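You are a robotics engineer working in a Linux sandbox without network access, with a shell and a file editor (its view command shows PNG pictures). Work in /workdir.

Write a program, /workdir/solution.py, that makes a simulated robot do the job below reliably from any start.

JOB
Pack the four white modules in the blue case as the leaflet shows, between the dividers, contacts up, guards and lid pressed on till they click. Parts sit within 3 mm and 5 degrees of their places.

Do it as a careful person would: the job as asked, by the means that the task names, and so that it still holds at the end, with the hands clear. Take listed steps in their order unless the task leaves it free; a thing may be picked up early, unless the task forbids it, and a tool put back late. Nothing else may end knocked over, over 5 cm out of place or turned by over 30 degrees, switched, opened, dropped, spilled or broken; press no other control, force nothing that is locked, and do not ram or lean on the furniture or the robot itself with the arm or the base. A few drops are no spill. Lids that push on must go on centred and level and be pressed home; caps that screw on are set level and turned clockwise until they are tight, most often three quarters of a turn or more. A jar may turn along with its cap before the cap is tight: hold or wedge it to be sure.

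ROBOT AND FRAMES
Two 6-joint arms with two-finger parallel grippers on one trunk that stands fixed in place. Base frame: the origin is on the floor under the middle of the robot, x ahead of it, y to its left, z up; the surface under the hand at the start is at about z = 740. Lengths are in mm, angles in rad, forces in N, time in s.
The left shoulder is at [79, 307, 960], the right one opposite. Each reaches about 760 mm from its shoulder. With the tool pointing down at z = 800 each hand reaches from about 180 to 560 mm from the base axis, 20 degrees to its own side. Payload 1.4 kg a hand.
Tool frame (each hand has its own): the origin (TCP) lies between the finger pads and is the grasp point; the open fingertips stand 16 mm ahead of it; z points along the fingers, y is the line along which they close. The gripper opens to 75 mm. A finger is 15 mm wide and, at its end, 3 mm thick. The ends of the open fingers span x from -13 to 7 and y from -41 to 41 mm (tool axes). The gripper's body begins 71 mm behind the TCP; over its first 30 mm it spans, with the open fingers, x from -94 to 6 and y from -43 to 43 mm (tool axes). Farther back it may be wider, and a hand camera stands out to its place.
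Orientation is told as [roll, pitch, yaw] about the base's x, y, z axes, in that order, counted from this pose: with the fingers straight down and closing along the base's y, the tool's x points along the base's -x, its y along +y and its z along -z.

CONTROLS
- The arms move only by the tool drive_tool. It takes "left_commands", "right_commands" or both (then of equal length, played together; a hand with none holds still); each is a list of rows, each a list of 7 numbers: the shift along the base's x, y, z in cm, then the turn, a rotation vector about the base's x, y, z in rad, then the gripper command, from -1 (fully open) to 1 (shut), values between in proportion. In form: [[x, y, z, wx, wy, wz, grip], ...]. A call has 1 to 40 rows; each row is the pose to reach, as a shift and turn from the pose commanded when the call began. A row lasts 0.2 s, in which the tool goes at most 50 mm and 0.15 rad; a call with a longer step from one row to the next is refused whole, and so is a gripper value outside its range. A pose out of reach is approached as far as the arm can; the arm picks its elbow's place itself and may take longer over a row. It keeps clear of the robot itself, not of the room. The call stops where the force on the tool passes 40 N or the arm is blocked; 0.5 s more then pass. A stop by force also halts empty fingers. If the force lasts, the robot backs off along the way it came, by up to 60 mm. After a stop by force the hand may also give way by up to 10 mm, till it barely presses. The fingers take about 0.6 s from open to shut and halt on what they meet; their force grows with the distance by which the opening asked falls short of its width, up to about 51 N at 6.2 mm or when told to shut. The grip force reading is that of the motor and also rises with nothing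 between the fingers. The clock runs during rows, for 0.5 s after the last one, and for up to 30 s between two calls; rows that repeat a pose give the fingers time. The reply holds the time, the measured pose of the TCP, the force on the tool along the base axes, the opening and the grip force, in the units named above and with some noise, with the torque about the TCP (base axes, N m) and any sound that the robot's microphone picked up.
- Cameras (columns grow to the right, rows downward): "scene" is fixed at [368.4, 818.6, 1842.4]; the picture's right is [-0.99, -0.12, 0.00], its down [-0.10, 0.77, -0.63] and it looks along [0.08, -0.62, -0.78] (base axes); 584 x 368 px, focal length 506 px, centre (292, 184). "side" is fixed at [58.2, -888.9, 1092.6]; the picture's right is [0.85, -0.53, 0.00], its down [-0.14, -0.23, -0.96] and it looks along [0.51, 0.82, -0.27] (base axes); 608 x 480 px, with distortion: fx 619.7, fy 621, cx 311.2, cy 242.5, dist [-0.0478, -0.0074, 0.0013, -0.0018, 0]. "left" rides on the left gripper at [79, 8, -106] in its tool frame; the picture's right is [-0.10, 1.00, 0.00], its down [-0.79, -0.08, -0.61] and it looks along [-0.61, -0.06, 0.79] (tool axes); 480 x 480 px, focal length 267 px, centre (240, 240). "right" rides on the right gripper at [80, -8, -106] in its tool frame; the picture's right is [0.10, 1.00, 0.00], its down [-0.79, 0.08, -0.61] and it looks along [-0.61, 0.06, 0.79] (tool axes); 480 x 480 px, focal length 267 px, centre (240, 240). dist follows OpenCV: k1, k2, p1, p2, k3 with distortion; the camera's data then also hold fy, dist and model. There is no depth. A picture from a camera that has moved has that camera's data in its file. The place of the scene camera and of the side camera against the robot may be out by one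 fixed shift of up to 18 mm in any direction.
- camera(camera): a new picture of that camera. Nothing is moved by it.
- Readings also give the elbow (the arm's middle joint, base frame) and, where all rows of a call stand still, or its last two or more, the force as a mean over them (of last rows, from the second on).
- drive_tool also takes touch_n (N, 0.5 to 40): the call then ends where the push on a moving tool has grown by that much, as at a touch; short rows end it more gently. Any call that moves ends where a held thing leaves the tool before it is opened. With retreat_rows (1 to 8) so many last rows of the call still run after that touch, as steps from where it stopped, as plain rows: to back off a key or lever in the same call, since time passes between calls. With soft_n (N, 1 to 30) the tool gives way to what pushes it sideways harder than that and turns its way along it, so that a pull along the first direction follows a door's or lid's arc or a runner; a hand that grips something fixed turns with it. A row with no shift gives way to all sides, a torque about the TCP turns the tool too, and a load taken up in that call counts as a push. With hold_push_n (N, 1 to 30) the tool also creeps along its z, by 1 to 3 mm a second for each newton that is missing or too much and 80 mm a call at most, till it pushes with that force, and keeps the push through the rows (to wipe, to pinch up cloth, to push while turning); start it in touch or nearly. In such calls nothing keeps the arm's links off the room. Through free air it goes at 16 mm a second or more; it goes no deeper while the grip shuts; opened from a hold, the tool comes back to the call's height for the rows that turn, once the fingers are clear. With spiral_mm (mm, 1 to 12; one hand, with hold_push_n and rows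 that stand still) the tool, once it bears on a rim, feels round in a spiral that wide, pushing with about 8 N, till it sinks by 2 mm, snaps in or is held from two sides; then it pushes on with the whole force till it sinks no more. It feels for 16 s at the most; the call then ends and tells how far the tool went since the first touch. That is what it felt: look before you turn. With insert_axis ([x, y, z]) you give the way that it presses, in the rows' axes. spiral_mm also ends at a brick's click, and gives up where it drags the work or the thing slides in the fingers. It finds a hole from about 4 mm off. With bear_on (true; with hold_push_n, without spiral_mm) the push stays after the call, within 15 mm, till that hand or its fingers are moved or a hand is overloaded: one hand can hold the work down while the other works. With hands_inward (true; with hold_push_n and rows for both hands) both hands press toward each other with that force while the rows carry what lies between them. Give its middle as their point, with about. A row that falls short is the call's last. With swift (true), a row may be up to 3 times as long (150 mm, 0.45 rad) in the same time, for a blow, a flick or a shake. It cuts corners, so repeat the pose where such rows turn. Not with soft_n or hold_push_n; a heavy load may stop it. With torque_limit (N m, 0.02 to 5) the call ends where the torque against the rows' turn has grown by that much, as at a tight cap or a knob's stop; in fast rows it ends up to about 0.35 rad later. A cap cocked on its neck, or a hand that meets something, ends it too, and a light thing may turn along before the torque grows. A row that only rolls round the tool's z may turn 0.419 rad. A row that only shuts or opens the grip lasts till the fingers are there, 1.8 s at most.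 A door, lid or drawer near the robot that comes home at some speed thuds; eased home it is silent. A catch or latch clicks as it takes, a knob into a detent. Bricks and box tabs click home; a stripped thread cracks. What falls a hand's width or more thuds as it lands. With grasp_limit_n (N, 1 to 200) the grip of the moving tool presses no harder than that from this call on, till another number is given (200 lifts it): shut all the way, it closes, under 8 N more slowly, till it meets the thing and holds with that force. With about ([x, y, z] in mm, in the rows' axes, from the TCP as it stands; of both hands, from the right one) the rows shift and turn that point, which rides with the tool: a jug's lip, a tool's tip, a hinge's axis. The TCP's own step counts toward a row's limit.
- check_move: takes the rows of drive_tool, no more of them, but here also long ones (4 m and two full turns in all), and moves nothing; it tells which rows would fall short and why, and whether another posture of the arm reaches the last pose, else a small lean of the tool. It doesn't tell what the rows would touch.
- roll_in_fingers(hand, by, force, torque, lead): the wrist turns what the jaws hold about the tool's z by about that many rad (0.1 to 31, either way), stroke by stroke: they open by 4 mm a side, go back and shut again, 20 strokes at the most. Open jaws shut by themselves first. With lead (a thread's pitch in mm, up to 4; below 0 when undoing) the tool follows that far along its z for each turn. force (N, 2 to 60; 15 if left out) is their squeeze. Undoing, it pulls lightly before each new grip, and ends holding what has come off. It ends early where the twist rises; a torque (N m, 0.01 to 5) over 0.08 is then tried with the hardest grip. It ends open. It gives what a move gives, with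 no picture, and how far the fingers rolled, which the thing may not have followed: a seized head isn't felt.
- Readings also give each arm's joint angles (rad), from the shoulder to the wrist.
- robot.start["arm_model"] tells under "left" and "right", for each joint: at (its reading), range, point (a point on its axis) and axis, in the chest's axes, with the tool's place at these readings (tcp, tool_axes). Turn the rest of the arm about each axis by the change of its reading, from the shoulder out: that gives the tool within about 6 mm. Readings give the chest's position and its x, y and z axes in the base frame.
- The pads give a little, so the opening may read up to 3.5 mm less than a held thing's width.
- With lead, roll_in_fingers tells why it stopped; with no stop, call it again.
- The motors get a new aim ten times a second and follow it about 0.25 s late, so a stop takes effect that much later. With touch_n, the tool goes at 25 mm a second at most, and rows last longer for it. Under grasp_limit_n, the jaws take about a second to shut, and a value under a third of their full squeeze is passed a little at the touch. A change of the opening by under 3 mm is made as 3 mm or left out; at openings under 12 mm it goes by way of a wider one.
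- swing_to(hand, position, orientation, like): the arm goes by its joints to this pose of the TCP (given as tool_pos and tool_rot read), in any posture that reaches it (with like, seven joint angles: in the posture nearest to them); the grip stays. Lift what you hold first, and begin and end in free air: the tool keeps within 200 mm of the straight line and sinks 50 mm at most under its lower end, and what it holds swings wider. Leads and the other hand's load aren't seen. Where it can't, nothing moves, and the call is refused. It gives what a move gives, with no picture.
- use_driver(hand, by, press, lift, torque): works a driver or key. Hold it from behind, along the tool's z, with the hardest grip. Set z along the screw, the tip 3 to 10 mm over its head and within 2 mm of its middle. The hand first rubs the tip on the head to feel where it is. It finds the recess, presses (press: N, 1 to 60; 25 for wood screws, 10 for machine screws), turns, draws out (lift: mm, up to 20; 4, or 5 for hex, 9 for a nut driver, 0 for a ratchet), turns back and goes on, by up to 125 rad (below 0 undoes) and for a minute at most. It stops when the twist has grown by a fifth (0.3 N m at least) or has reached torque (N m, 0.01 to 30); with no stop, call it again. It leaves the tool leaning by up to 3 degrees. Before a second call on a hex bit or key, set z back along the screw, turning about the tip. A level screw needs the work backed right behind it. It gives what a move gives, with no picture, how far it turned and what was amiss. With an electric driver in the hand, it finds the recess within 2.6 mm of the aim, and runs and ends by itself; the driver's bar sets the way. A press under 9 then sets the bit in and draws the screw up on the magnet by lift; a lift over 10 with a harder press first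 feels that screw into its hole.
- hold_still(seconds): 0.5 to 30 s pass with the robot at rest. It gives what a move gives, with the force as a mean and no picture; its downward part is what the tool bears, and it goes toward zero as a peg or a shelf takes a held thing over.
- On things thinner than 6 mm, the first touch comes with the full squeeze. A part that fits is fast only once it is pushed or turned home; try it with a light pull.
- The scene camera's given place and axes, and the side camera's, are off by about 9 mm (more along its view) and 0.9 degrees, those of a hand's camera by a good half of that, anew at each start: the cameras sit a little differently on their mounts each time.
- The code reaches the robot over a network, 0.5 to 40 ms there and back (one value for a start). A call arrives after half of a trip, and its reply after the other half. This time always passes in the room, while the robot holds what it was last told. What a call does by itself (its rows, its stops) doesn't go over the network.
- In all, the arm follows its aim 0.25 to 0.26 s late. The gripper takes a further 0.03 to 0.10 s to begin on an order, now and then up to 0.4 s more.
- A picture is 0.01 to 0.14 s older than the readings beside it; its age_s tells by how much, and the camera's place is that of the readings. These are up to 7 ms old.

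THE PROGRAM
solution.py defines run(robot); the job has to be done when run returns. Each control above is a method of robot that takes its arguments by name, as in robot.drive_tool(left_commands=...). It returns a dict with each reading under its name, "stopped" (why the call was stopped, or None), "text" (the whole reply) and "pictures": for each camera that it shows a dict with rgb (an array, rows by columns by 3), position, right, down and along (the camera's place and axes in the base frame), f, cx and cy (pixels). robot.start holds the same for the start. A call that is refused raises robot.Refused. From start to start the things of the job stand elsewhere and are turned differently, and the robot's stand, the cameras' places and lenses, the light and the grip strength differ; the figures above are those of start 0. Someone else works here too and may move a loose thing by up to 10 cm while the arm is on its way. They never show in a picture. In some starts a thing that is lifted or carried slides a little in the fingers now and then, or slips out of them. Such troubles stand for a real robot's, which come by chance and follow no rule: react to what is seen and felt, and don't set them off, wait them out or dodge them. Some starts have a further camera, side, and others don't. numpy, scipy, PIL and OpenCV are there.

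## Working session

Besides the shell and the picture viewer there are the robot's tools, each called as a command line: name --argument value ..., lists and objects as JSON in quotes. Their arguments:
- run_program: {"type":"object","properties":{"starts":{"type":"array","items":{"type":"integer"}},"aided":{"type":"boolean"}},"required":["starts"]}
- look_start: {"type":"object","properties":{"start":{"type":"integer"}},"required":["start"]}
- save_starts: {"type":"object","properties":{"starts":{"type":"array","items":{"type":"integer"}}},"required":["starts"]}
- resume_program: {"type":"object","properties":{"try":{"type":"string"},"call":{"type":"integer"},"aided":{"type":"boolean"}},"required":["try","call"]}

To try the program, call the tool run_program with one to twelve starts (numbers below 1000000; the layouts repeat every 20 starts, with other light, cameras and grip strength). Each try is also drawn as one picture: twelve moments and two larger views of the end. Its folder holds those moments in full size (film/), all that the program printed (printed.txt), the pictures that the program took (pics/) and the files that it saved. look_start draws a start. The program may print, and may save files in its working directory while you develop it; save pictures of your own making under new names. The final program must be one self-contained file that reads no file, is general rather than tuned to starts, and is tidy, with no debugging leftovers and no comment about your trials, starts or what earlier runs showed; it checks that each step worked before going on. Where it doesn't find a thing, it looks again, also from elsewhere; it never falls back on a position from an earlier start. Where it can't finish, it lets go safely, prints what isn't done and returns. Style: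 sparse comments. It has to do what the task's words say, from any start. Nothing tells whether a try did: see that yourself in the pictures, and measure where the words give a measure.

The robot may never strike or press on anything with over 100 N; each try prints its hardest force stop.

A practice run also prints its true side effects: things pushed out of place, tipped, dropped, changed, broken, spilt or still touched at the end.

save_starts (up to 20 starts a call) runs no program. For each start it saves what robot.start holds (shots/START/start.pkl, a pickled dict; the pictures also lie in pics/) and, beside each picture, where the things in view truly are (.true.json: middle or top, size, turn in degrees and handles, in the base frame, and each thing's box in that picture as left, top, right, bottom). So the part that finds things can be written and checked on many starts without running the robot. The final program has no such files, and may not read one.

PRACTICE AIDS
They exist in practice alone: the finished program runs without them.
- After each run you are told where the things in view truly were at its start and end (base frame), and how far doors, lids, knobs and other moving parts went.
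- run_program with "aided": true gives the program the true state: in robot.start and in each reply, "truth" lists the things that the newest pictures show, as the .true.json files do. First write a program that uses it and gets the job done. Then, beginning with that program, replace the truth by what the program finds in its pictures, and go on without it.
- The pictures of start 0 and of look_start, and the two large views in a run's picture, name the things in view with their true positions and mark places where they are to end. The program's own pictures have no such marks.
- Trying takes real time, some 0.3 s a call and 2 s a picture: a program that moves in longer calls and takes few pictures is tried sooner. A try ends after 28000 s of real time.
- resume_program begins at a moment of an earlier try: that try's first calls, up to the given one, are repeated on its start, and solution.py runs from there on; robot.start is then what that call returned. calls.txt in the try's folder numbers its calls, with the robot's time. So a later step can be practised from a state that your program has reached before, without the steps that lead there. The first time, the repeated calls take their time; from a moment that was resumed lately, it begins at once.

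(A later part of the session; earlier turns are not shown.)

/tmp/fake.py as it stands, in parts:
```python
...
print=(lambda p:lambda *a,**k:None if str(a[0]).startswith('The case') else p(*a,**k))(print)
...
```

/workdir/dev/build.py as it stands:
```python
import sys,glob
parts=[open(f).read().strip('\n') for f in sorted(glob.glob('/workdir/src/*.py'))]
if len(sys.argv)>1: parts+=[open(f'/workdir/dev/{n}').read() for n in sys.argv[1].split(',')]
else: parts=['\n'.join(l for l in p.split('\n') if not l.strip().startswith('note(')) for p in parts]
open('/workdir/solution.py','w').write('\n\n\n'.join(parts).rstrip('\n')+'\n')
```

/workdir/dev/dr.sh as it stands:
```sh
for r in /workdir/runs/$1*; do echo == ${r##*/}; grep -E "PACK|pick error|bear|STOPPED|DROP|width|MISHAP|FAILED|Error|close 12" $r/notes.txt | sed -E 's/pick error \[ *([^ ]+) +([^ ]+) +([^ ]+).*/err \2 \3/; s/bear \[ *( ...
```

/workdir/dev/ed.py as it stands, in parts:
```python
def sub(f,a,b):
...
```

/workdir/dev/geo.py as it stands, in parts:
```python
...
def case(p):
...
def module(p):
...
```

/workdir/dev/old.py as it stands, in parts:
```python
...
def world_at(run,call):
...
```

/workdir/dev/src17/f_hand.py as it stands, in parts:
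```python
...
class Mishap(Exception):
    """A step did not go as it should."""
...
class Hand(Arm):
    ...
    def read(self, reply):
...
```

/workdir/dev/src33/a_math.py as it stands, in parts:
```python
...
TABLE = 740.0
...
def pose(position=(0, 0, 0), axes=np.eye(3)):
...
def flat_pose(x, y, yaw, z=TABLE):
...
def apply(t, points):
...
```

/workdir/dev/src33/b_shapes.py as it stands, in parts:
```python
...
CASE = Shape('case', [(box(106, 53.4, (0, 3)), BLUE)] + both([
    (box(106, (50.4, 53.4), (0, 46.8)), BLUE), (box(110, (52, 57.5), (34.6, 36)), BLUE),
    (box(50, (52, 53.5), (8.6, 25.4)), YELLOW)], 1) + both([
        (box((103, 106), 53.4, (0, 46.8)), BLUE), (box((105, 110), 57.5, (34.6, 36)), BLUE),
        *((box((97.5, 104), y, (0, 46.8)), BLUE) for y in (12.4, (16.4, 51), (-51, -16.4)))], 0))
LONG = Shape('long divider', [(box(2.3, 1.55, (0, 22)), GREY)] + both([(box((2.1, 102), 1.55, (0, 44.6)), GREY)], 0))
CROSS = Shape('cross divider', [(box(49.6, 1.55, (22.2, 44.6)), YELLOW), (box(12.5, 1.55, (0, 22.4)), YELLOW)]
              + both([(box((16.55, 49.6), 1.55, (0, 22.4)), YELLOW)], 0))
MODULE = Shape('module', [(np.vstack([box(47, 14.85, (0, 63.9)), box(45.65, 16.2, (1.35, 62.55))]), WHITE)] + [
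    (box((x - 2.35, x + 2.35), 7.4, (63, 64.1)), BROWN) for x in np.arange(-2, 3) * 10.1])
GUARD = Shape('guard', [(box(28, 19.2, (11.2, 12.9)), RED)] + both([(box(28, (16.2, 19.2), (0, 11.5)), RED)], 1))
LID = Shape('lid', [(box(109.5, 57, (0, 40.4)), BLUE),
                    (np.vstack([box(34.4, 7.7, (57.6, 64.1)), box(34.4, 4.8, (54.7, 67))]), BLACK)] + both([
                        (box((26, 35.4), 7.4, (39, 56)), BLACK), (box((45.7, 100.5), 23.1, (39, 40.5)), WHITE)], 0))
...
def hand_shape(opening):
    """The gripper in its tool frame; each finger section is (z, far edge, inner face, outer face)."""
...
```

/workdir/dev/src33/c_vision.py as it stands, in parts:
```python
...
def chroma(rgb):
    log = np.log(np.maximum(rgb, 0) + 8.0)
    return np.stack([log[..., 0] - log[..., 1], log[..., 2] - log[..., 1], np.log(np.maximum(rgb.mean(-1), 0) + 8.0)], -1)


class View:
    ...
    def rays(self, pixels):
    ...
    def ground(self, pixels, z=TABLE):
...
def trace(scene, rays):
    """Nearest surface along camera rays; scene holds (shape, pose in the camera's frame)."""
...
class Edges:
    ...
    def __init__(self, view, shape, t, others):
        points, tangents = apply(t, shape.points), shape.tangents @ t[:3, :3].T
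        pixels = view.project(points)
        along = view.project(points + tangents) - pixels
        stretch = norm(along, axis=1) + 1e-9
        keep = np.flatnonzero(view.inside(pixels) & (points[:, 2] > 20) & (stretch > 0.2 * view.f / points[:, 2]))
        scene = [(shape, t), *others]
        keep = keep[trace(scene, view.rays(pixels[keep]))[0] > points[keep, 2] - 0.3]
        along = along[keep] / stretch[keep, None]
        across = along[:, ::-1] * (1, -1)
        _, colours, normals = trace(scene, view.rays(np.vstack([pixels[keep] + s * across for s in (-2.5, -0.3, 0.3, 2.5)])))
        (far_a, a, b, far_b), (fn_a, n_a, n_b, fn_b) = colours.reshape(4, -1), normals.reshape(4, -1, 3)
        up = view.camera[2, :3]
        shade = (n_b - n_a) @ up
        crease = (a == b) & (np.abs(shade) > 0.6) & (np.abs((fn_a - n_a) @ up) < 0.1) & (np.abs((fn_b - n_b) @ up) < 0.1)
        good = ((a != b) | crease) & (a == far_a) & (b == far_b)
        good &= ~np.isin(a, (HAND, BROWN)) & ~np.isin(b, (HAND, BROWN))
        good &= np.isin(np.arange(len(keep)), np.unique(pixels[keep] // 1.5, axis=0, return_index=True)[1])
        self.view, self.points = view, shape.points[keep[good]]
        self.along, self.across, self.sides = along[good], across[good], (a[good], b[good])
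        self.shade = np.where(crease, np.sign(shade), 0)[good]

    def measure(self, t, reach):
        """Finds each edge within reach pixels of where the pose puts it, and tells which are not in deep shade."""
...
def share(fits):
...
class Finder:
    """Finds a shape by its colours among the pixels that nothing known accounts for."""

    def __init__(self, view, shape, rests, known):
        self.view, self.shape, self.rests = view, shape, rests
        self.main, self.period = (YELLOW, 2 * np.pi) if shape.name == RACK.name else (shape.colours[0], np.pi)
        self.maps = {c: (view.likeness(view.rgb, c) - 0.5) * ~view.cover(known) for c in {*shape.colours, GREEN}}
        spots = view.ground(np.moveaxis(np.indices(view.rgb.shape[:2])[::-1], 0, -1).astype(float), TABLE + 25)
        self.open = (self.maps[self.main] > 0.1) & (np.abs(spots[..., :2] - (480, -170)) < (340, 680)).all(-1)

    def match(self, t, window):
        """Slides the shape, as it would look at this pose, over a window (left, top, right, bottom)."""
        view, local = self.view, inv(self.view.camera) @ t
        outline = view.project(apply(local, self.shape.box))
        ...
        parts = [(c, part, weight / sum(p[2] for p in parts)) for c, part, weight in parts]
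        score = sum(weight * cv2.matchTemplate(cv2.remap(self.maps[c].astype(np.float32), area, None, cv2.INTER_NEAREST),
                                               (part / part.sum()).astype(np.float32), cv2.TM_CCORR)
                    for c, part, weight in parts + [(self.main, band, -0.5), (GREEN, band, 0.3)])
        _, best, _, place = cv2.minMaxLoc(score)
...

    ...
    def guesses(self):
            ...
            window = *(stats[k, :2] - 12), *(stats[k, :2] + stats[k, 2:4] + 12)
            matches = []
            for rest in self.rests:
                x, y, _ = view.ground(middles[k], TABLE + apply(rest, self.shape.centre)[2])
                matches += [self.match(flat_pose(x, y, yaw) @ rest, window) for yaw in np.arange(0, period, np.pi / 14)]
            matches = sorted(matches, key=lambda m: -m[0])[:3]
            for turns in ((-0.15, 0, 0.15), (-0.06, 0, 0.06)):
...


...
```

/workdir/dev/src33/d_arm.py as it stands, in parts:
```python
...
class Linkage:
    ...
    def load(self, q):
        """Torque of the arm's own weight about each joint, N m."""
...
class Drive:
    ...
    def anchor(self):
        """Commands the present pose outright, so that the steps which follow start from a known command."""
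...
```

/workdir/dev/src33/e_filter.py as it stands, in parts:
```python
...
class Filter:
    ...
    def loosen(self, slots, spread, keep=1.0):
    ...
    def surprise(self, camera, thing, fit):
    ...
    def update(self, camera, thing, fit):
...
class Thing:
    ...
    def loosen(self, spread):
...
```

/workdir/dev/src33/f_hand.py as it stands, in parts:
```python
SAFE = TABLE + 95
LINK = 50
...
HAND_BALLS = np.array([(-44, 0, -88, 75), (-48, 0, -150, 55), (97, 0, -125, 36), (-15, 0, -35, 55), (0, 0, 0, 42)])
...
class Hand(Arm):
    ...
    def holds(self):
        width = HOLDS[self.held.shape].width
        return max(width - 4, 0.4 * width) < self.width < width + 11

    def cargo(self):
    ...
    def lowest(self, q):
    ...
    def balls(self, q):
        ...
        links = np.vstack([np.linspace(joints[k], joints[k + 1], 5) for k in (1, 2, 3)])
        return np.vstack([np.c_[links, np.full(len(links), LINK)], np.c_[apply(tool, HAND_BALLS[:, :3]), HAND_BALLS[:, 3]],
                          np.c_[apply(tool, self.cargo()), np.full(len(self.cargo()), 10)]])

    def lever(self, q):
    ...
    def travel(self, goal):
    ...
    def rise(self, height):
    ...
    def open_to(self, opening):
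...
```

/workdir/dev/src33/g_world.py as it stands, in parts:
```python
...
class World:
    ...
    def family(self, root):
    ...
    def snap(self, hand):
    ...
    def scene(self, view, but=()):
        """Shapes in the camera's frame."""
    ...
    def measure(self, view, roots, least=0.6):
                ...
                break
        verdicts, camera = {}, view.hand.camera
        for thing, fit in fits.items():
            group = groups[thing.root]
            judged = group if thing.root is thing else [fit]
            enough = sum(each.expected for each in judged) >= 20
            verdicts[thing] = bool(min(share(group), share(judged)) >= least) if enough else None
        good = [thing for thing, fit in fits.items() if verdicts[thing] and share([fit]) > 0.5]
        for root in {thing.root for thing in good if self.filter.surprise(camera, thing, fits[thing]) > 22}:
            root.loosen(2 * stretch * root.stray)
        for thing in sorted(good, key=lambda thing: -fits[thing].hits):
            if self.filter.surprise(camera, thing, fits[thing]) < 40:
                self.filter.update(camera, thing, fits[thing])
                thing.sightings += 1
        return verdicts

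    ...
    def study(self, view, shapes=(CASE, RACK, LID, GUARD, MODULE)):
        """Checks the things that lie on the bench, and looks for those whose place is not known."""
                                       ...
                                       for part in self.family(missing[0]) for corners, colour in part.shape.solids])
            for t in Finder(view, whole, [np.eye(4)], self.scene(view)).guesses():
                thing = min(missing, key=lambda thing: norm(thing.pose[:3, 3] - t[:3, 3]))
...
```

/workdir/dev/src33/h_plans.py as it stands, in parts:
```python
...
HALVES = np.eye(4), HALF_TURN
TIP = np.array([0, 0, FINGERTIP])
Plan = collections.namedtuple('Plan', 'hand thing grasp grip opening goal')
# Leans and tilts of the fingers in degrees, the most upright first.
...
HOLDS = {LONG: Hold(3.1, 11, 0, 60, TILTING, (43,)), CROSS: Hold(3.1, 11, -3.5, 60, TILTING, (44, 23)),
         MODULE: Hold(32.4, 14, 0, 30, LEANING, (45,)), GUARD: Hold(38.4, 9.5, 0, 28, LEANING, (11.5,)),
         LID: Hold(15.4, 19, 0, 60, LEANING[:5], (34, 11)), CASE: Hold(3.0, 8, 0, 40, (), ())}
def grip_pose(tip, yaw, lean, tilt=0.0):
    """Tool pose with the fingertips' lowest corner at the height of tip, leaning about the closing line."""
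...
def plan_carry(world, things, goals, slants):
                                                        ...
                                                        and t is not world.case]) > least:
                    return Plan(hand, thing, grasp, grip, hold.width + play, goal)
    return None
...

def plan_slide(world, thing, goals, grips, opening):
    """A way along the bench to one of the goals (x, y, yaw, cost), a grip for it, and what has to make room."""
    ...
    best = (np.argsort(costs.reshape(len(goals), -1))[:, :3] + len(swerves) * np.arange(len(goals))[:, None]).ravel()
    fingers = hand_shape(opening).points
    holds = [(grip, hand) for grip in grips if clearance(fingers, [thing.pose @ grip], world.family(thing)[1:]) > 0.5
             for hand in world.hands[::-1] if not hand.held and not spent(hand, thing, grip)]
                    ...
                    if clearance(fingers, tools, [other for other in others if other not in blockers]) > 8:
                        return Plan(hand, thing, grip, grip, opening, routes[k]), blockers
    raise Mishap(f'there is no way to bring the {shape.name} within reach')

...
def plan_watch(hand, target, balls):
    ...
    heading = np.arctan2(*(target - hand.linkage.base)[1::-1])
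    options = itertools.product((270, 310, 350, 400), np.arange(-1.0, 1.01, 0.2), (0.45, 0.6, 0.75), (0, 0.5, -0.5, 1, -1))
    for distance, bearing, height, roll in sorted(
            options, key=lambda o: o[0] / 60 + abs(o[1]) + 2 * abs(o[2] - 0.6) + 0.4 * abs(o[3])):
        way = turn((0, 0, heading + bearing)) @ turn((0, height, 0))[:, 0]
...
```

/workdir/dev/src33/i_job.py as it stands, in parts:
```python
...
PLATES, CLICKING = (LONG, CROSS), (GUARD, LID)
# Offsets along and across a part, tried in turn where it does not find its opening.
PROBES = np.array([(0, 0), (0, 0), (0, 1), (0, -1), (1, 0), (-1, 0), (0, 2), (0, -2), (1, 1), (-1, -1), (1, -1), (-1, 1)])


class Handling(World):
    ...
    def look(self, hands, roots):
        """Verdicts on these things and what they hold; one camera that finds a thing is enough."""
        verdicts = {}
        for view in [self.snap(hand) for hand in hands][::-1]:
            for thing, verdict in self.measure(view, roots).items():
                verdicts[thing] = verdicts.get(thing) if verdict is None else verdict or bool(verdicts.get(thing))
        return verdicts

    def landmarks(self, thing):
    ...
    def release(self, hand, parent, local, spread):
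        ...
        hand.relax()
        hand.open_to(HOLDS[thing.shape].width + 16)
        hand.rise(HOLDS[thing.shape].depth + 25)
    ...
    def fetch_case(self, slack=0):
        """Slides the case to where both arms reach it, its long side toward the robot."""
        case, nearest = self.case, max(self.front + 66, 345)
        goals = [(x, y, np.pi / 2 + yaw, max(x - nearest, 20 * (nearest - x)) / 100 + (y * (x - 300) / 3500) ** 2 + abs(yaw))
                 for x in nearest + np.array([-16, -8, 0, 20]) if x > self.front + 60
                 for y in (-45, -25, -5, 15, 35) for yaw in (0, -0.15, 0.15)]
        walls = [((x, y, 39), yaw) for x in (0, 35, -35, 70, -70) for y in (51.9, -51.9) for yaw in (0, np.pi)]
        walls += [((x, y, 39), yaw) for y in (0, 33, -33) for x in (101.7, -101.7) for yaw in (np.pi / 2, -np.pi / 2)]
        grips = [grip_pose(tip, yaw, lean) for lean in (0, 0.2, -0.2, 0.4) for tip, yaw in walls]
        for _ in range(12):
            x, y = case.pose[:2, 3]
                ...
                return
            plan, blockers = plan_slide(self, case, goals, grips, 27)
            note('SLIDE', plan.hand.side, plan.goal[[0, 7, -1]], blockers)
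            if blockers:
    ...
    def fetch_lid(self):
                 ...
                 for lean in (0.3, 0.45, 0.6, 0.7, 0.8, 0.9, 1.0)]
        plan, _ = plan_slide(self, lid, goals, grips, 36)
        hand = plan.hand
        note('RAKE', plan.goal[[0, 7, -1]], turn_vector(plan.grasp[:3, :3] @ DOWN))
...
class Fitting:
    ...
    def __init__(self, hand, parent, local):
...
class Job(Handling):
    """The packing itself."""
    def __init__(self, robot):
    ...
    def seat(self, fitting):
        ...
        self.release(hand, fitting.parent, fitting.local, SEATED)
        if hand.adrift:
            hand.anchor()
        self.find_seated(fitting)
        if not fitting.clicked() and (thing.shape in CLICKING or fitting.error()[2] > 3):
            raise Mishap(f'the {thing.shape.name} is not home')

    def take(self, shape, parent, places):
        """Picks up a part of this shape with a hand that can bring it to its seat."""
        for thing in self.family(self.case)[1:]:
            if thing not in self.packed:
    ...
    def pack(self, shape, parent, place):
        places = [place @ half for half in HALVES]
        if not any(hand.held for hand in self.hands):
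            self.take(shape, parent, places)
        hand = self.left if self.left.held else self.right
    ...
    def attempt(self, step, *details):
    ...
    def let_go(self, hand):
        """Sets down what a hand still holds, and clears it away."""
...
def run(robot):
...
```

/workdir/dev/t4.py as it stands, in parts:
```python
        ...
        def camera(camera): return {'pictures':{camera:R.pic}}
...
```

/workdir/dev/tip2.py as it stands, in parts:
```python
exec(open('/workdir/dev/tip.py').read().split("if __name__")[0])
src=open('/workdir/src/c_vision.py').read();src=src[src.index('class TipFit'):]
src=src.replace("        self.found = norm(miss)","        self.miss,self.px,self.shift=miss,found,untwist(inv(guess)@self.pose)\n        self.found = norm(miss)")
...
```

```bash
cd /workdir && cat dev/ed.py && python3 - <<'E'
exec(open('/workdir/dev/ed.py').read())
sub('i_job.py','''        """Verdicts on these things and what they hold; one camera that finds a thing is enough."""
        verdicts = {}
        for view in [self.snap(hand) for hand in hands][::-1]:
            for thing, verdict in self.measure(view, roots).items():
                verdicts[thing] = verdicts.get(thing) if verdict is None else verdict or bool(verdicts.get(thing))
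        return verdicts
''','''        """Which of these things and their parts are there. The cameras have to agree on what lies on the bench."""
        verdicts = [self.measure(view, roots) for view in [self.snap(hand) for hand in hands][::-1]]
        votes = {thing: [verdict[thing] for verdict in verdicts] for thing in verdicts[0]}
        return {thing: True in vote and (False not in vote or bool(thing.parent)) for thing, vote in votes.items()}
''')
sub('g_world.py','''        verdicts, camera = {}, view.hand.camera
        for thing, fit in fits.items():
            group = groups[thing.root]
            judged = group if thing.root is thing else [fit]
            enough = sum(each.expected for each in judged) >= 20
            verdicts[thing] = bool(min(share(group), share(judged)) >= least) if enough else None
        good = [thing for thing, fit in fits.items() if verdicts[thing] and share([fit]) > 0.5]
        for root in {thing.root for thing in good if self.filter.surprise(camera, thing, fits[thing]) > 22}:
            root.loosen(2 * stretch * root.stray)
''','''        verdicts, camera = {}, view.hand.camera
        moved = [thing for thing, fit in fits.items() if self.filter.surprise(camera, thing, fit) > 22]
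        for thing, fit in fits.items():
            group = groups[thing.root]
            judged = group if thing.root is thing else [fit]
            enough = sum(each.expected for each in judged) >= 20
            # The long edges of a thing that was pushed lengthwise still fit.
            needed = max(least, 0.7) if thing.root in moved and thing.root.parent is None else least
            verdicts[thing] = bool(min(share(group), share(judged)) >= needed) if enough else None
        good = [thing for thing, fit in fits.items() if verdicts[thing] and share([fit]) > 0.5]
        for root in {thing.root for thing in good if thing in moved}:
            root.loosen(2 * stretch * root.stray)
''')
sub('g_world.py','Finder(view, whole, [np.eye(4)], self.scene(view))','Finder(view, whole, self.scene(view))')
sub('c_vision.py','''    def __init__(self, view, shape, rests, known):
        self.view, self.shape, self.rests = view, shape, rests
''','''    def __init__(self, view, shape, known):
        self.view, self.shape = view, shape
''')
sub('c_vision.py','''            matches = []
            for rest in self.rests:
                x, y, _ = view.ground(middles[k], TABLE + apply(rest, self.shape.centre)[2])
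                matches += [self.match(flat_pose(x, y, yaw) @ rest, window) for yaw in np.arange(0, period, np.pi / 14)]
''','''            x, y, _ = view.ground(middles[k], TABLE + self.shape.centre[2])
            matches = [self.match(flat_pose(x, y, yaw), window) for yaw in np.arange(0, period, np.pi / 14)]
''')
sub('h_plans.py',"'hand thing grasp grip opening goal'","'hand thing grasp grip width opening goal'")
sub('h_plans.py','Plan(hand, thing, grasp, grip, hold.width + play, goal)','Plan(hand, thing, grasp, grip, hold.width, hold.width + play, goal)')
sub('h_plans.py','def plan_slide(world, thing, goals, grips, opening):','def plan_slide(world, thing, goals, grips, width):')
sub('h_plans.py','fingers = hand_shape(opening).points\n    holds','fingers = hand_shape(width + 24).points\n    holds')
sub('h_plans.py','''return Plan(hand, thing, grip, grip, opening, routes[k]), blockers
    raise Mishap(f'there is no way to bring the {shape.name} within reach')''','''return Plan(hand, thing, grip, grip, width, width + 24, routes[k]), blockers
    return None, []''')
sub('f_hand.py','width = HOLDS[self.held.shape].width','width = self.held.plan.width')
sub('i_job.py','hand.open_to(HOLDS[thing.shape].width + 16)','hand.open_to(thing.plan.width + 16)')
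sub('i_job.py','''        walls = [((x, y, 39), yaw) for x in (0, 35, -35, 70, -70) for y in (51.9, -51.9) for yaw in (0, np.pi)]
        walls += [((x, y, 39), yaw) for y in (0, 33, -33) for x in (101.7, -101.7) for yaw in (np.pi / 2, -np.pi / 2)]
        grips = [grip_pose(tip, yaw, lean) for lean in (0, 0.2, -0.2, 0.4) for tip, yaw in walls]
''','''        tips = [((x, y, 39), 0) for x in (0, 35, -35, 70, -70) for y in (51.9, -51.9)]
        tips += [((x, y, 39), np.pi / 2) for y in (0, 33, -33) for x in (101.7, -101.7)]
        width, modules = 3, [thing for thing in self.family(case) if thing.shape is MODULE]
        if len(modules) == 4:
            # No room is left for a finger inside the walls.
            width, tips = 33, [((*module.local[:2, 3], 57), 0) for module in modules]
        grips = [grip_pose(tip, yaw - half, lean) for lean in (0, 0.2, -0.2, 0.4) for tip, yaw in tips for half in (0, np.pi)]
''')
sub('i_job.py','''            plan, blockers = plan_slide(self, case, goals, grips, 27)
''','''            plan, blockers = plan_slide(self, case, goals, grips, width)
            if plan is None:
                return
''')
sub('i_job.py','''        plan, _ = plan_slide(self, lid, goals, grips, 36)
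''','''        plan, _ = plan_slide(self, lid, goals, grips, 12)
        if plan is None:
            raise Mishap('there is no way to bring the lid within reach')
''')
sub('i_job.py','''        places = [place @ half for half in HALVES]
        if not any''','''        places = [place @ half for half in HALVES]
        self.fetch_case(slack=30)
        if not any''')
sub('i_job.py','''            if hand.adrift:
                hand.rise(25)
                hand.anchor()
            if failures > 1 and not hand.held or failures in (3, 6) and hand.held.shape not in PLATES:
                self.let_go(hand)
''','''            if hand.adrift:
                if hand.lowest(hand.q) < SAFE:
                    hand.rise(25)
                hand.anchor()
            if failures in (3, 6) and hand.held and hand.held.shape not in PLATES:
                self.let_go(hand)
            elif failures > 1:
                hand.travel(hand.home)
''')
E
python3 dev/fake.py -r 160 161 162 163 164 165 166 167 168 169 171 176
```

```text
def sub(f,a,b):
    f='/workdir/src/'+f if '/' not in f else f
    s=open(f).read();assert s.count(a)==1,(f,a,s.count(a));open(f,'w').write(s.replace(a,b))
def between(f,a,b,new):
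    f='/workdir/src/'+f if '/' not in f else f
    s=open(f).read();i=s.index(a);j=s.index(b,i) if b else len(s);open(f,'w').write(s[:i]+new+s[j:])
160 ok gap 15 aside 1 drag 2 blind 0 6s lL0/18 lL0/8 mR16/0 gL8/0 gL16/0
161 ok gap 15 aside 2 drag 2 blind 0 6s lL0/20 lL0/10 mR16/0 gL16/0
162 ok gap 14 aside 2 drag 2 blind 0 5s gL8/0 lL0/18 lL0/8 mR16/0 gL16/0
163 ok gap 15 aside 3 drag 2 blind 0 7s lL8/8 mR8/0 gL8/0
164 ok gap 11 aside 1 drag 2 blind 0 5s lL0/22 lL0/12 cL0/2 mR16/0 mR16/0 gL16/0
165 ok gap 17 aside 2 drag 2 blind 0 5s lL0/22 lL16/13 cL8/6 mR8/0 mR16/0 gL8/0 gL16/0 gL24/0
166 ok gap 15 aside 2 drag 2 blind 0 7s mR8/0 gR8/0
167 ok gap 15 aside 3 drag 2 blind 0 8s lL0/10 gL8/0
168 ok gap 15 aside 2 drag 2 blind 0 6s lL0/18 lL0/8 mR8/0
169 ok gap 14 aside 2 drag 2 blind 0 7s lL8/14 lL16/10 cL8/4 mR8/0 mR16/0 gR8/0
171 ok gap 18 aside 5 drag 2 blind 0 10s gR16/0 lR16/12 lR8/8 cR0/2 gR16/0
176 ok gap 14 aside 2 drag 2 blind 0 6s lL0/20 lL0/10 mR16/0 gL16/0
```

```bash
cd /workdir && cat > dev/res.py <<'E'
RUN,CALL=open('/workdir/dev/res.txt').read().split();CALL=int(CALL)
def _run(robot):
    f=open(f'/workdir/runs/{RUN}/log.pkl','rb');st=pickle.load(f);now=robot.start;robot.start=st
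    f=open(f'/workdir/runs/{RUN}/states.pkl','rb')
    while 1:
        c,side,s=pickle.load(f)
        if c>=CALL: break
    assert c==CALL,c
    J=Job(robot);H={h.side:h for h in J.hands};ref=lambda r:None if r is None else H[r] if r in H else J.things[r]
    n=len(s['doubt']);J.filter.doubt[:n,:n]=s['doubt'];J.front=s['front'];J.ends=[-660,500]
    for t,(p,l,k,n) in zip(J.things,s['things']): t.parent,t.local,t.known,t.sightings=ref(p),l,k,n
    for h,d in zip(J.hands,s['hands']):
        h.camera.local=d.pop('cam');h.held=ref(d.pop('held'));h.__dict__.update(d)
    J.packed=sorted(J.family(J.case)[1:],key=lambda t:[LONG,CROSS,MODULE,GUARD].index(t.shape))
    for h in J.hands: h.anchor()
    exec(open('/workdir/dev/res_do.py').read(),globals(),dict(J=J))
E
echo "033_start200 1366" > dev/res.txt
cat > dev/res_do.py <<'E'
J.attempt(J.pack,LID,J.case,pose((0,0,37)))
print('done')
for h in J.hands: J.let_go(h)
E
python3 dev/build.py rec.py,res.py; sed -n 1360,1369p runs/033_start200/calls.txt | cut -c1-100
```

```text
1360 1764.7 s drive_tool
1361 1766.1 s drive_tool
1362 1767.4 s drive_tool
1363 1768.8 s drive_tool
1364 1769.9 s drive_tool
1365 1771.7 s drive_tool
1366 1771.7 s camera
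1367 1771.7 s camera
1368 1779.4 s drive_tool
1369 1782.8 s drive_tool
```

resume_program --try "033_start200" --call 1366

```text
start 200: the program ran to its end; ended at 1924 s after 97 calls; force stops 0; side effects: none; picture: runs/034_start200/film.png
truly, at the start (base frame, mm): transit case middle [572.0, -127.0, 764.0], turned -23.0 degrees; long divider middle [595.0, 180.0, 771.0], turned -90.0 degrees; long divider middle [640.0, 180.0, 771.0], turned -90.0 degrees; cross divider middle [550.0, 180.0, 771.0], turned -90.0 degrees; white module middle [418.0, -283.0, 772.0], turned 10.0 degrees; white module middle [461.0, -351.0, 772.0], turned -2.0 degrees; white module middle [453.0, -411.0, 772.0], turned -12.0 degrees; white module middle [453.0, -525.0, 772.0], turned 14.0 degrees; contact guard middle [510.0, 27.0, 746.0], turned 35.0 degrees; contact guard middle [407.0, 44.0, 746.0], turned 127.0 degrees; contact guard middle [370.0, 199.0, 746.0], turned -29.0 degrees; contact guard middle [401.0, 320.0, 746.0], turned 12.0 degrees; case lid middle [612.0, -422.0, 773.0], turned -97.0 degrees
truly, at the end (base frame, mm): transit case middle [391.0, -15.0, 764.0], turned -88.0 degrees; long divider middle [377.0, -15.0, 767.0], turned -88.0 degrees; long divider middle [405.0, -14.0, 767.0], turned 92.0 degrees; cross divider middle [391.0, -14.0, 767.0], turned 4.0 degrees; white module middle [421.0, 37.0, 776.0], turned 92.0 degrees; white module middle [355.0, 33.0, 776.0], turned 92.0 degrees; white module middle [359.0, -66.0, 776.0], turned 92.0 degrees; white module middle [424.0, -62.0, 776.0], turned 92.0 degrees; contact guard middle [355.0, 33.0, 805.0], turned -88.0 degrees; contact guard middle [421.0, 37.0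, 805.0], turned 92.0 degrees; contact guard middle [424.0, -62.0, 805.0], turned -89.0 degrees; contact guard middle [359.0, -66.0, 805.0], turned -88.0 degrees; case lid middle [391.0, -15.0, 812.0], turned -88.0 degrees
done
```

```bash
cd /workdir && python3 dev/build.py && python3 -c "import ast;ast.parse(open('solution.py').read())"; wc solution.py; awk 'length>120{print FILENAME":"FNR": "length}' src/*.py; python3 -m pyflakes solution.py 2>&1 | head; python3 - <<'E'
import ast,collections,re
s=open('/workdir/solution.py').read();t=ast.parse(s)
names=collections.Counter(re.findall(r'[A-Za-z_]\w*',s))
for n in ast.walk(t):
    if isinstance(n,(ast.FunctionDef,ast.ClassDef)) and names[n.name]<2: print('unused def',n.name)
    if isinstance(n,ast.Name) and isinstance(n.ctx,ast.Store) and names[n.id]<2: print('unused',n.id,n.lineno)
    if isinstance(n,ast.Attribute) and isinstance(n.ctx,ast.Store) and names[n.attr]<2: print('unused attr',n.attr,n.lineno)
    if isinstance(n,ast.FunctionDef):
        used={x.id for x in ast.walk(n) if isinstance(x,ast.Name) and isinstance(x.ctx,ast.Load)}
        for a in n.args.args:
            if a.arg not in used and a.arg!='self': print('unused arg',n.name,a.arg)
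        for x in ast.walk(n):
            if isinstance(x,ast.Name) and isinstance(x.ctx,ast.Store) and x.id not in used and x.id!='_': print('unused local',n.name,x.id)
E
grep -n "#" solution.py
```

```text
 1736 10350 86590 solution.py
src/c_vision.py:10: 122
src/c_vision.py:81: 125
src/c_vision.py:85: 121
src/c_vision.py:197: 121
src/f_hand.py:43: 123
src/h_plans.py:133: 123
src/i_job.py:6: 122
src/i_job.py:122: 121
src/i_job.py:137: 125
src/i_job.py:146: 126
python3.13: No module named pyflakes
145:# Each shape stands on z = 0 with its long side along x.
178:# Mean and spread of each colour as log(R/G), log(B/G) and log brightness against the bench.
442:STRETCHED = 0.85  # With a straighter elbow the joints stray from what a tool pose asks of them.
991:            # The gripper skips a small change of its order, so the squeeze is raised in steps.
1077:            # The long edges of a thing that was pushed lengthwise still fit.
1152:# Leans and tilts of the fingers in degrees, the most upright first.
1156:# The shift keeps the fingers between the long dividers; entries are heights at which a part has to find its way in.
1195:            # Tilted fingers wedge a plate in its slot, the more the deeper they hold it.
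1244:    # Only the three best ways to each goal are worth a look.
1302:# Offsets along and across a part, tried in turn where it does not find its opening.
1438:            # No room is left for a finger inside the walls.
1595:            # Nothing guides a guard along its module, and it drifts on the shoulder's arc.
1629:            # A part that slips out right over its seat may well have dropped into it.
1723:                # Each guard goes on the module that was packed four steps before it.
```

```bash
cd /workdir && ls runs | wc -l; grep -HE "DROPPED|SLIPPED|thud|left the" runs/0[23]*/notes.txt | sed 's/runs\///;s/\/notes.txt//' | cut -c1-170 | tail -50
```

```text
144
020_start1:329 TEXT heard: thud
020_start1:360 TEXT heard: thud
020_start1:374 TEXT heard: thud
020_start16:264 TEXT heard: thud
020_start19:55 STOPPED stopped in row 1 (left hand): the held thing left the tool; the commanded pose is now the measured one
020_start19:55 DROPPED guard [479.89 409.35 741.95]
020_start19:167 TEXT heard: thud
020_start34:178 TEXT heard: thud
020_start34:194 TEXT heard: thud
020_start45:368 TEXT heard: thud, thud
020_start45:380 TEXT heard: thud
020_start58:159 STOPPED stopped in row 2 (left hand): the held thing left the tool; the commanded pose is now the measured one
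020_start58:159 DROPPED long divider [601.4  168.7  765.12]
020_start8:166 TEXT heard: thud
020_start8:198 TEXT heard: thud
021_start58:66 STOPPED stopped in row 4 (left hand): the held thing left the tool; the commanded pose is now the measured one
021_start58:66 DROPPED long divider [657.22 167.54 773.3 ]
022_start61:81 DROPPED long divider [673.44 187.   917.59]
022_start62:43 DROPPED long divider [619.24 226.62 907.67]
022_start65:69 DROPPED long divider [656.69 126.67 880.71]
022_start76:81 DROPPED long divider [660.79 167.03 864.3 ]
022_start78:83 DROPPED long divider [659.88 173.02 850.85]
022_start79:65 STOPPED stopped in row 4 (left hand): the held thing left the tool; the commanded pose is now the measured one
022_start79:65 DROPPED long divider [708.04 164.94 812.01]
023_start65:101 STOPPED stopped in row 4 (left hand): the held thing left the tool; the commanded pose is now the measured one
023_start65:102 STOPPED stopped (left hand): the held thing left the tool; the commanded pose is now the measured one
023_start76:109 STOPPED stopped in row 4 (left hand): the held thing left the tool; the commanded pose is now the measured one
023_start78:132 STOPPED stopped in row 3 (left hand): the held thing left the tool; the commanded pose is now the measured one
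023_start79:87 STOPPED stopped in row 4 (left hand): the held thing left the tool; the commanded pose is now the measured one
023_start79:126 STOPPED stopped in row 2 (left hand): the held thing left the tool; the commanded pose is now the measured one
024_start85:79 STOPPED stopped in row 4 (left hand): the held thing left the tool; the commanded pose is now the measured one
024_start96:46 STOPPED stopped in row 4 (left hand): the held thing left the tool; the commanded pose is now the measured one
024_start96:173 STOPPED stopped in row 4 (left hand): the held thing left the tool; the commanded pose is now the measured one
024_start96:204 STOPPED stopped in row 3 (left hand): the held thing left the tool; the commanded pose is now the measured one
024_start99:242 TEXT heard: thud
025_start114:43 STOPPED stopped in row 4 (left hand): the held thing left the tool; the commanded pose is now the measured one
029_start149:336 STOPPED stopped in row 7 (right hand): the held thing left the tool; the commanded pose is now the measured one
029_start149:338 DROPPED module [ 314.8  -506.19  789.92]
029_start156:101 STOPPED stopped in row 2 (left hand): the held thing left the tool; the commanded pose is now the measured one
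029_start156:101 DROPPED long divider [684.32 152.63 789.49]
030_start156:63 STOPPED stopped in row 4 (left hand): the held thing left the tool; the commanded pose is now the measured one
031_start163:157 STOPPED stopped in row 4 (left hand): the held thing left the tool; the commanded pose is now the measured one
031_start163:157 DROPPED long divider [360.01  -3.82 767.09]
031_start168:1333 STOPPED stopped in row 7 (right hand): the held thing left the tool; the commanded pose is now the measured one
031_start168:1335 DROPPED module [ 400.37 -247.32  788.83]
```

```bash
cd /workdir && python3 - <<'E'
exec(open('/workdir/dev/ed.py').read())
sub('c_vision.py','''    return np.stack([log[..., 0] - log[..., 1], log[..., 2] - log[..., 1], np.log(np.maximum(rgb.mean(-1), 0) + 8.0)], -1)
''','''    brightness = np.log(np.maximum(rgb.mean(-1), 0) + 8.0)
    return np.stack([log[..., 0] - log[..., 1], log[..., 2] - log[..., 1], brightness], -1)
''')
sub('c_vision.py','''        _, colours, normals = trace(scene, view.rays(np.vstack([pixels[keep] + s * across for s in (-2.5, -0.3, 0.3, 2.5)])))
        (far_a, a, b, far_b), (fn_a, n_a, n_b, fn_b) = colours.reshape(4, -1), normals.reshape(4, -1, 3)
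        up = view.camera[2, :3]
        shade = (n_b - n_a) @ up
        crease = (a == b) & (np.abs(shade) > 0.6) & (np.abs((fn_a - n_a) @ up) < 0.1) & (np.abs((fn_b - n_b) @ up) < 0.1)
''','''        beside = np.vstack([pixels[keep] + s * across for s in (-2.5, -0.3, 0.3, 2.5)])
        _, colours, normals = trace(scene, view.rays(beside))
        far_a, a, b, far_b = colours.reshape(4, -1)
        bend_a, shade, bend_b = np.diff(normals.reshape(4, -1, 3), axis=0) @ view.camera[2, :3]
        crease = (a == b) & (np.abs(shade) > 0.6) & (np.abs(bend_a) < 0.1) & (np.abs(bend_b) < 0.1)
''')
sub('c_vision.py','''        score = sum(weight * cv2.matchTemplate(cv2.remap(self.maps[c].astype(np.float32), area, None, cv2.INTER_NEAREST),
                                               (part / part.sum()).astype(np.float32), cv2.TM_CCORR)
''','''        maps = {c: cv2.remap(m.astype(np.float32), area, None, cv2.INTER_NEAREST) for c, m in self.maps.items()}
        score = sum(weight * cv2.matchTemplate(maps[c], (part / part.sum()).astype(np.float32), cv2.TM_CCORR)
''')
sub('f_hand.py','''        return np.vstack([np.c_[links, np.full(len(links), LINK)], np.c_[apply(tool, HAND_BALLS[:, :3]), HAND_BALLS[:, 3]],
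                          np.c_[apply(tool, self.cargo()), np.full(len(self.cargo()), 10)]])
''','''        centres = np.vstack([links, apply(tool, HAND_BALLS[:, :3]), apply(tool, self.cargo())])
        return np.c_[centres, np.r_[np.full(len(links), LINK), HAND_BALLS[:, 3], np.full(len(self.cargo()), 10)]]
''')
sub('h_plans.py','''    options = itertools.product((270, 310, 350, 400), np.arange(-1.0, 1.01, 0.2), (0.45, 0.6, 0.75), (0, 0.5, -0.5, 1, -1))
''','''    options = itertools.product(
        (270, 310, 350, 400), np.arange(-1.0, 1.01, 0.2), (0.45, 0.6, 0.75), (0, 0.5, -0.5, 1, -1))
''')
sub('i_job.py','''PROBES = np.array([(0, 0), (0, 0), (0, 1), (0, -1), (1, 0), (-1, 0), (0, 2), (0, -2), (1, 1), (-1, -1), (1, -1), (-1, 1)])
''','''PROBES = np.array([(0, 0), (0, 0), (0, 1), (0, -1), (1, 0), (-1, 0),
                   (0, 2), (0, -2), (1, 1), (-1, -1), (1, -1), (-1, 1)])
''')
sub('i_job.py','''        goals = [(x, y, np.pi / 2 + yaw, max(x - nearest, 20 * (nearest - x)) / 100 + (y * (x - 300) / 3500) ** 2 + abs(yaw))
''','''        goals = [(x, y, np.pi / 2 + yaw,
                  max(x - nearest, 20 * (nearest - x)) / 100 + (y * (x - 300) / 3500) ** 2 + abs(yaw))
''')
sub('i_job.py','''        grips = [grip_pose(tip, yaw - half, lean) for lean in (0, 0.2, -0.2, 0.4) for tip, yaw in tips for half in (0, np.pi)]
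''','''        grips = [grip_pose(tip, yaw - half, lean)
                 for lean in (0, 0.2, -0.2, 0.4) for tip, yaw in tips for half in (0, np.pi)]
''')
E
sed -n 1,140p src/i_job.py | grep -n "note(" | head -3; python3 dev/sh.py 033_start200 166 167 >/dev/null; python3 - <<'E'
import sys;sys.argv=['x']
exec(open('/workdir/dev/lib.py').read());exec(open('/workdir/dev/old.py').read())
for run,c in(('033_start200',166),('033_start200',167),('033_start201',600),('033_start209',666)):
    J,v=world_at(run,c);J.case.known=True;roots=[J.case] if run[-3:]!='209' else [J.lid]
    print(run,v.call,{t.shape.name:x for t,x in J.measure(v,roots).items()})
J,v=world_at('033_start200',167);J.case.known=False;J.study(v,[CASE]);print(J.case.known,J.case.pose[:3,3])
E
python3 dev/fake.py -r 180 189 191; python3 dev/build.py rec.py
```

```text
89:        note('pick error', untwist(inv(aim) @ hand.pose), hand.q[2])
94:            note('width', hand.width)
123:        note('ASIDE', thing, plan.hand.side, thing.pose[:2, 3], plan.goal[:2, 3], turn_vector(plan.grasp[:3, :3] @ DOWN))
033_start200 166 {'case': False}
033_start200 167 {'case': False}
033_start201 593 {'case': True, 'cross divider': None, 'long divider': None, 'module': True, 'guard': True}
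033_start209 666 {'lid': True}
True [401.4 -86.1 740. ]
180 ok gap 14 aside 1 drag 2 blind 0 6s lL0/22 lL0/12 cL0/2 mR16/0 gL16/0 gL24/0
189 ok gap 15 aside 2 drag 2 blind 0 7s lL8/16 lL16/10 cL8/4 mR16/0 gR8/0
191 ok gap 18 aside 5 drag 2 blind 0 10s gR16/0 lR16/12 lR8/8 cR0/2 gR16/0
```

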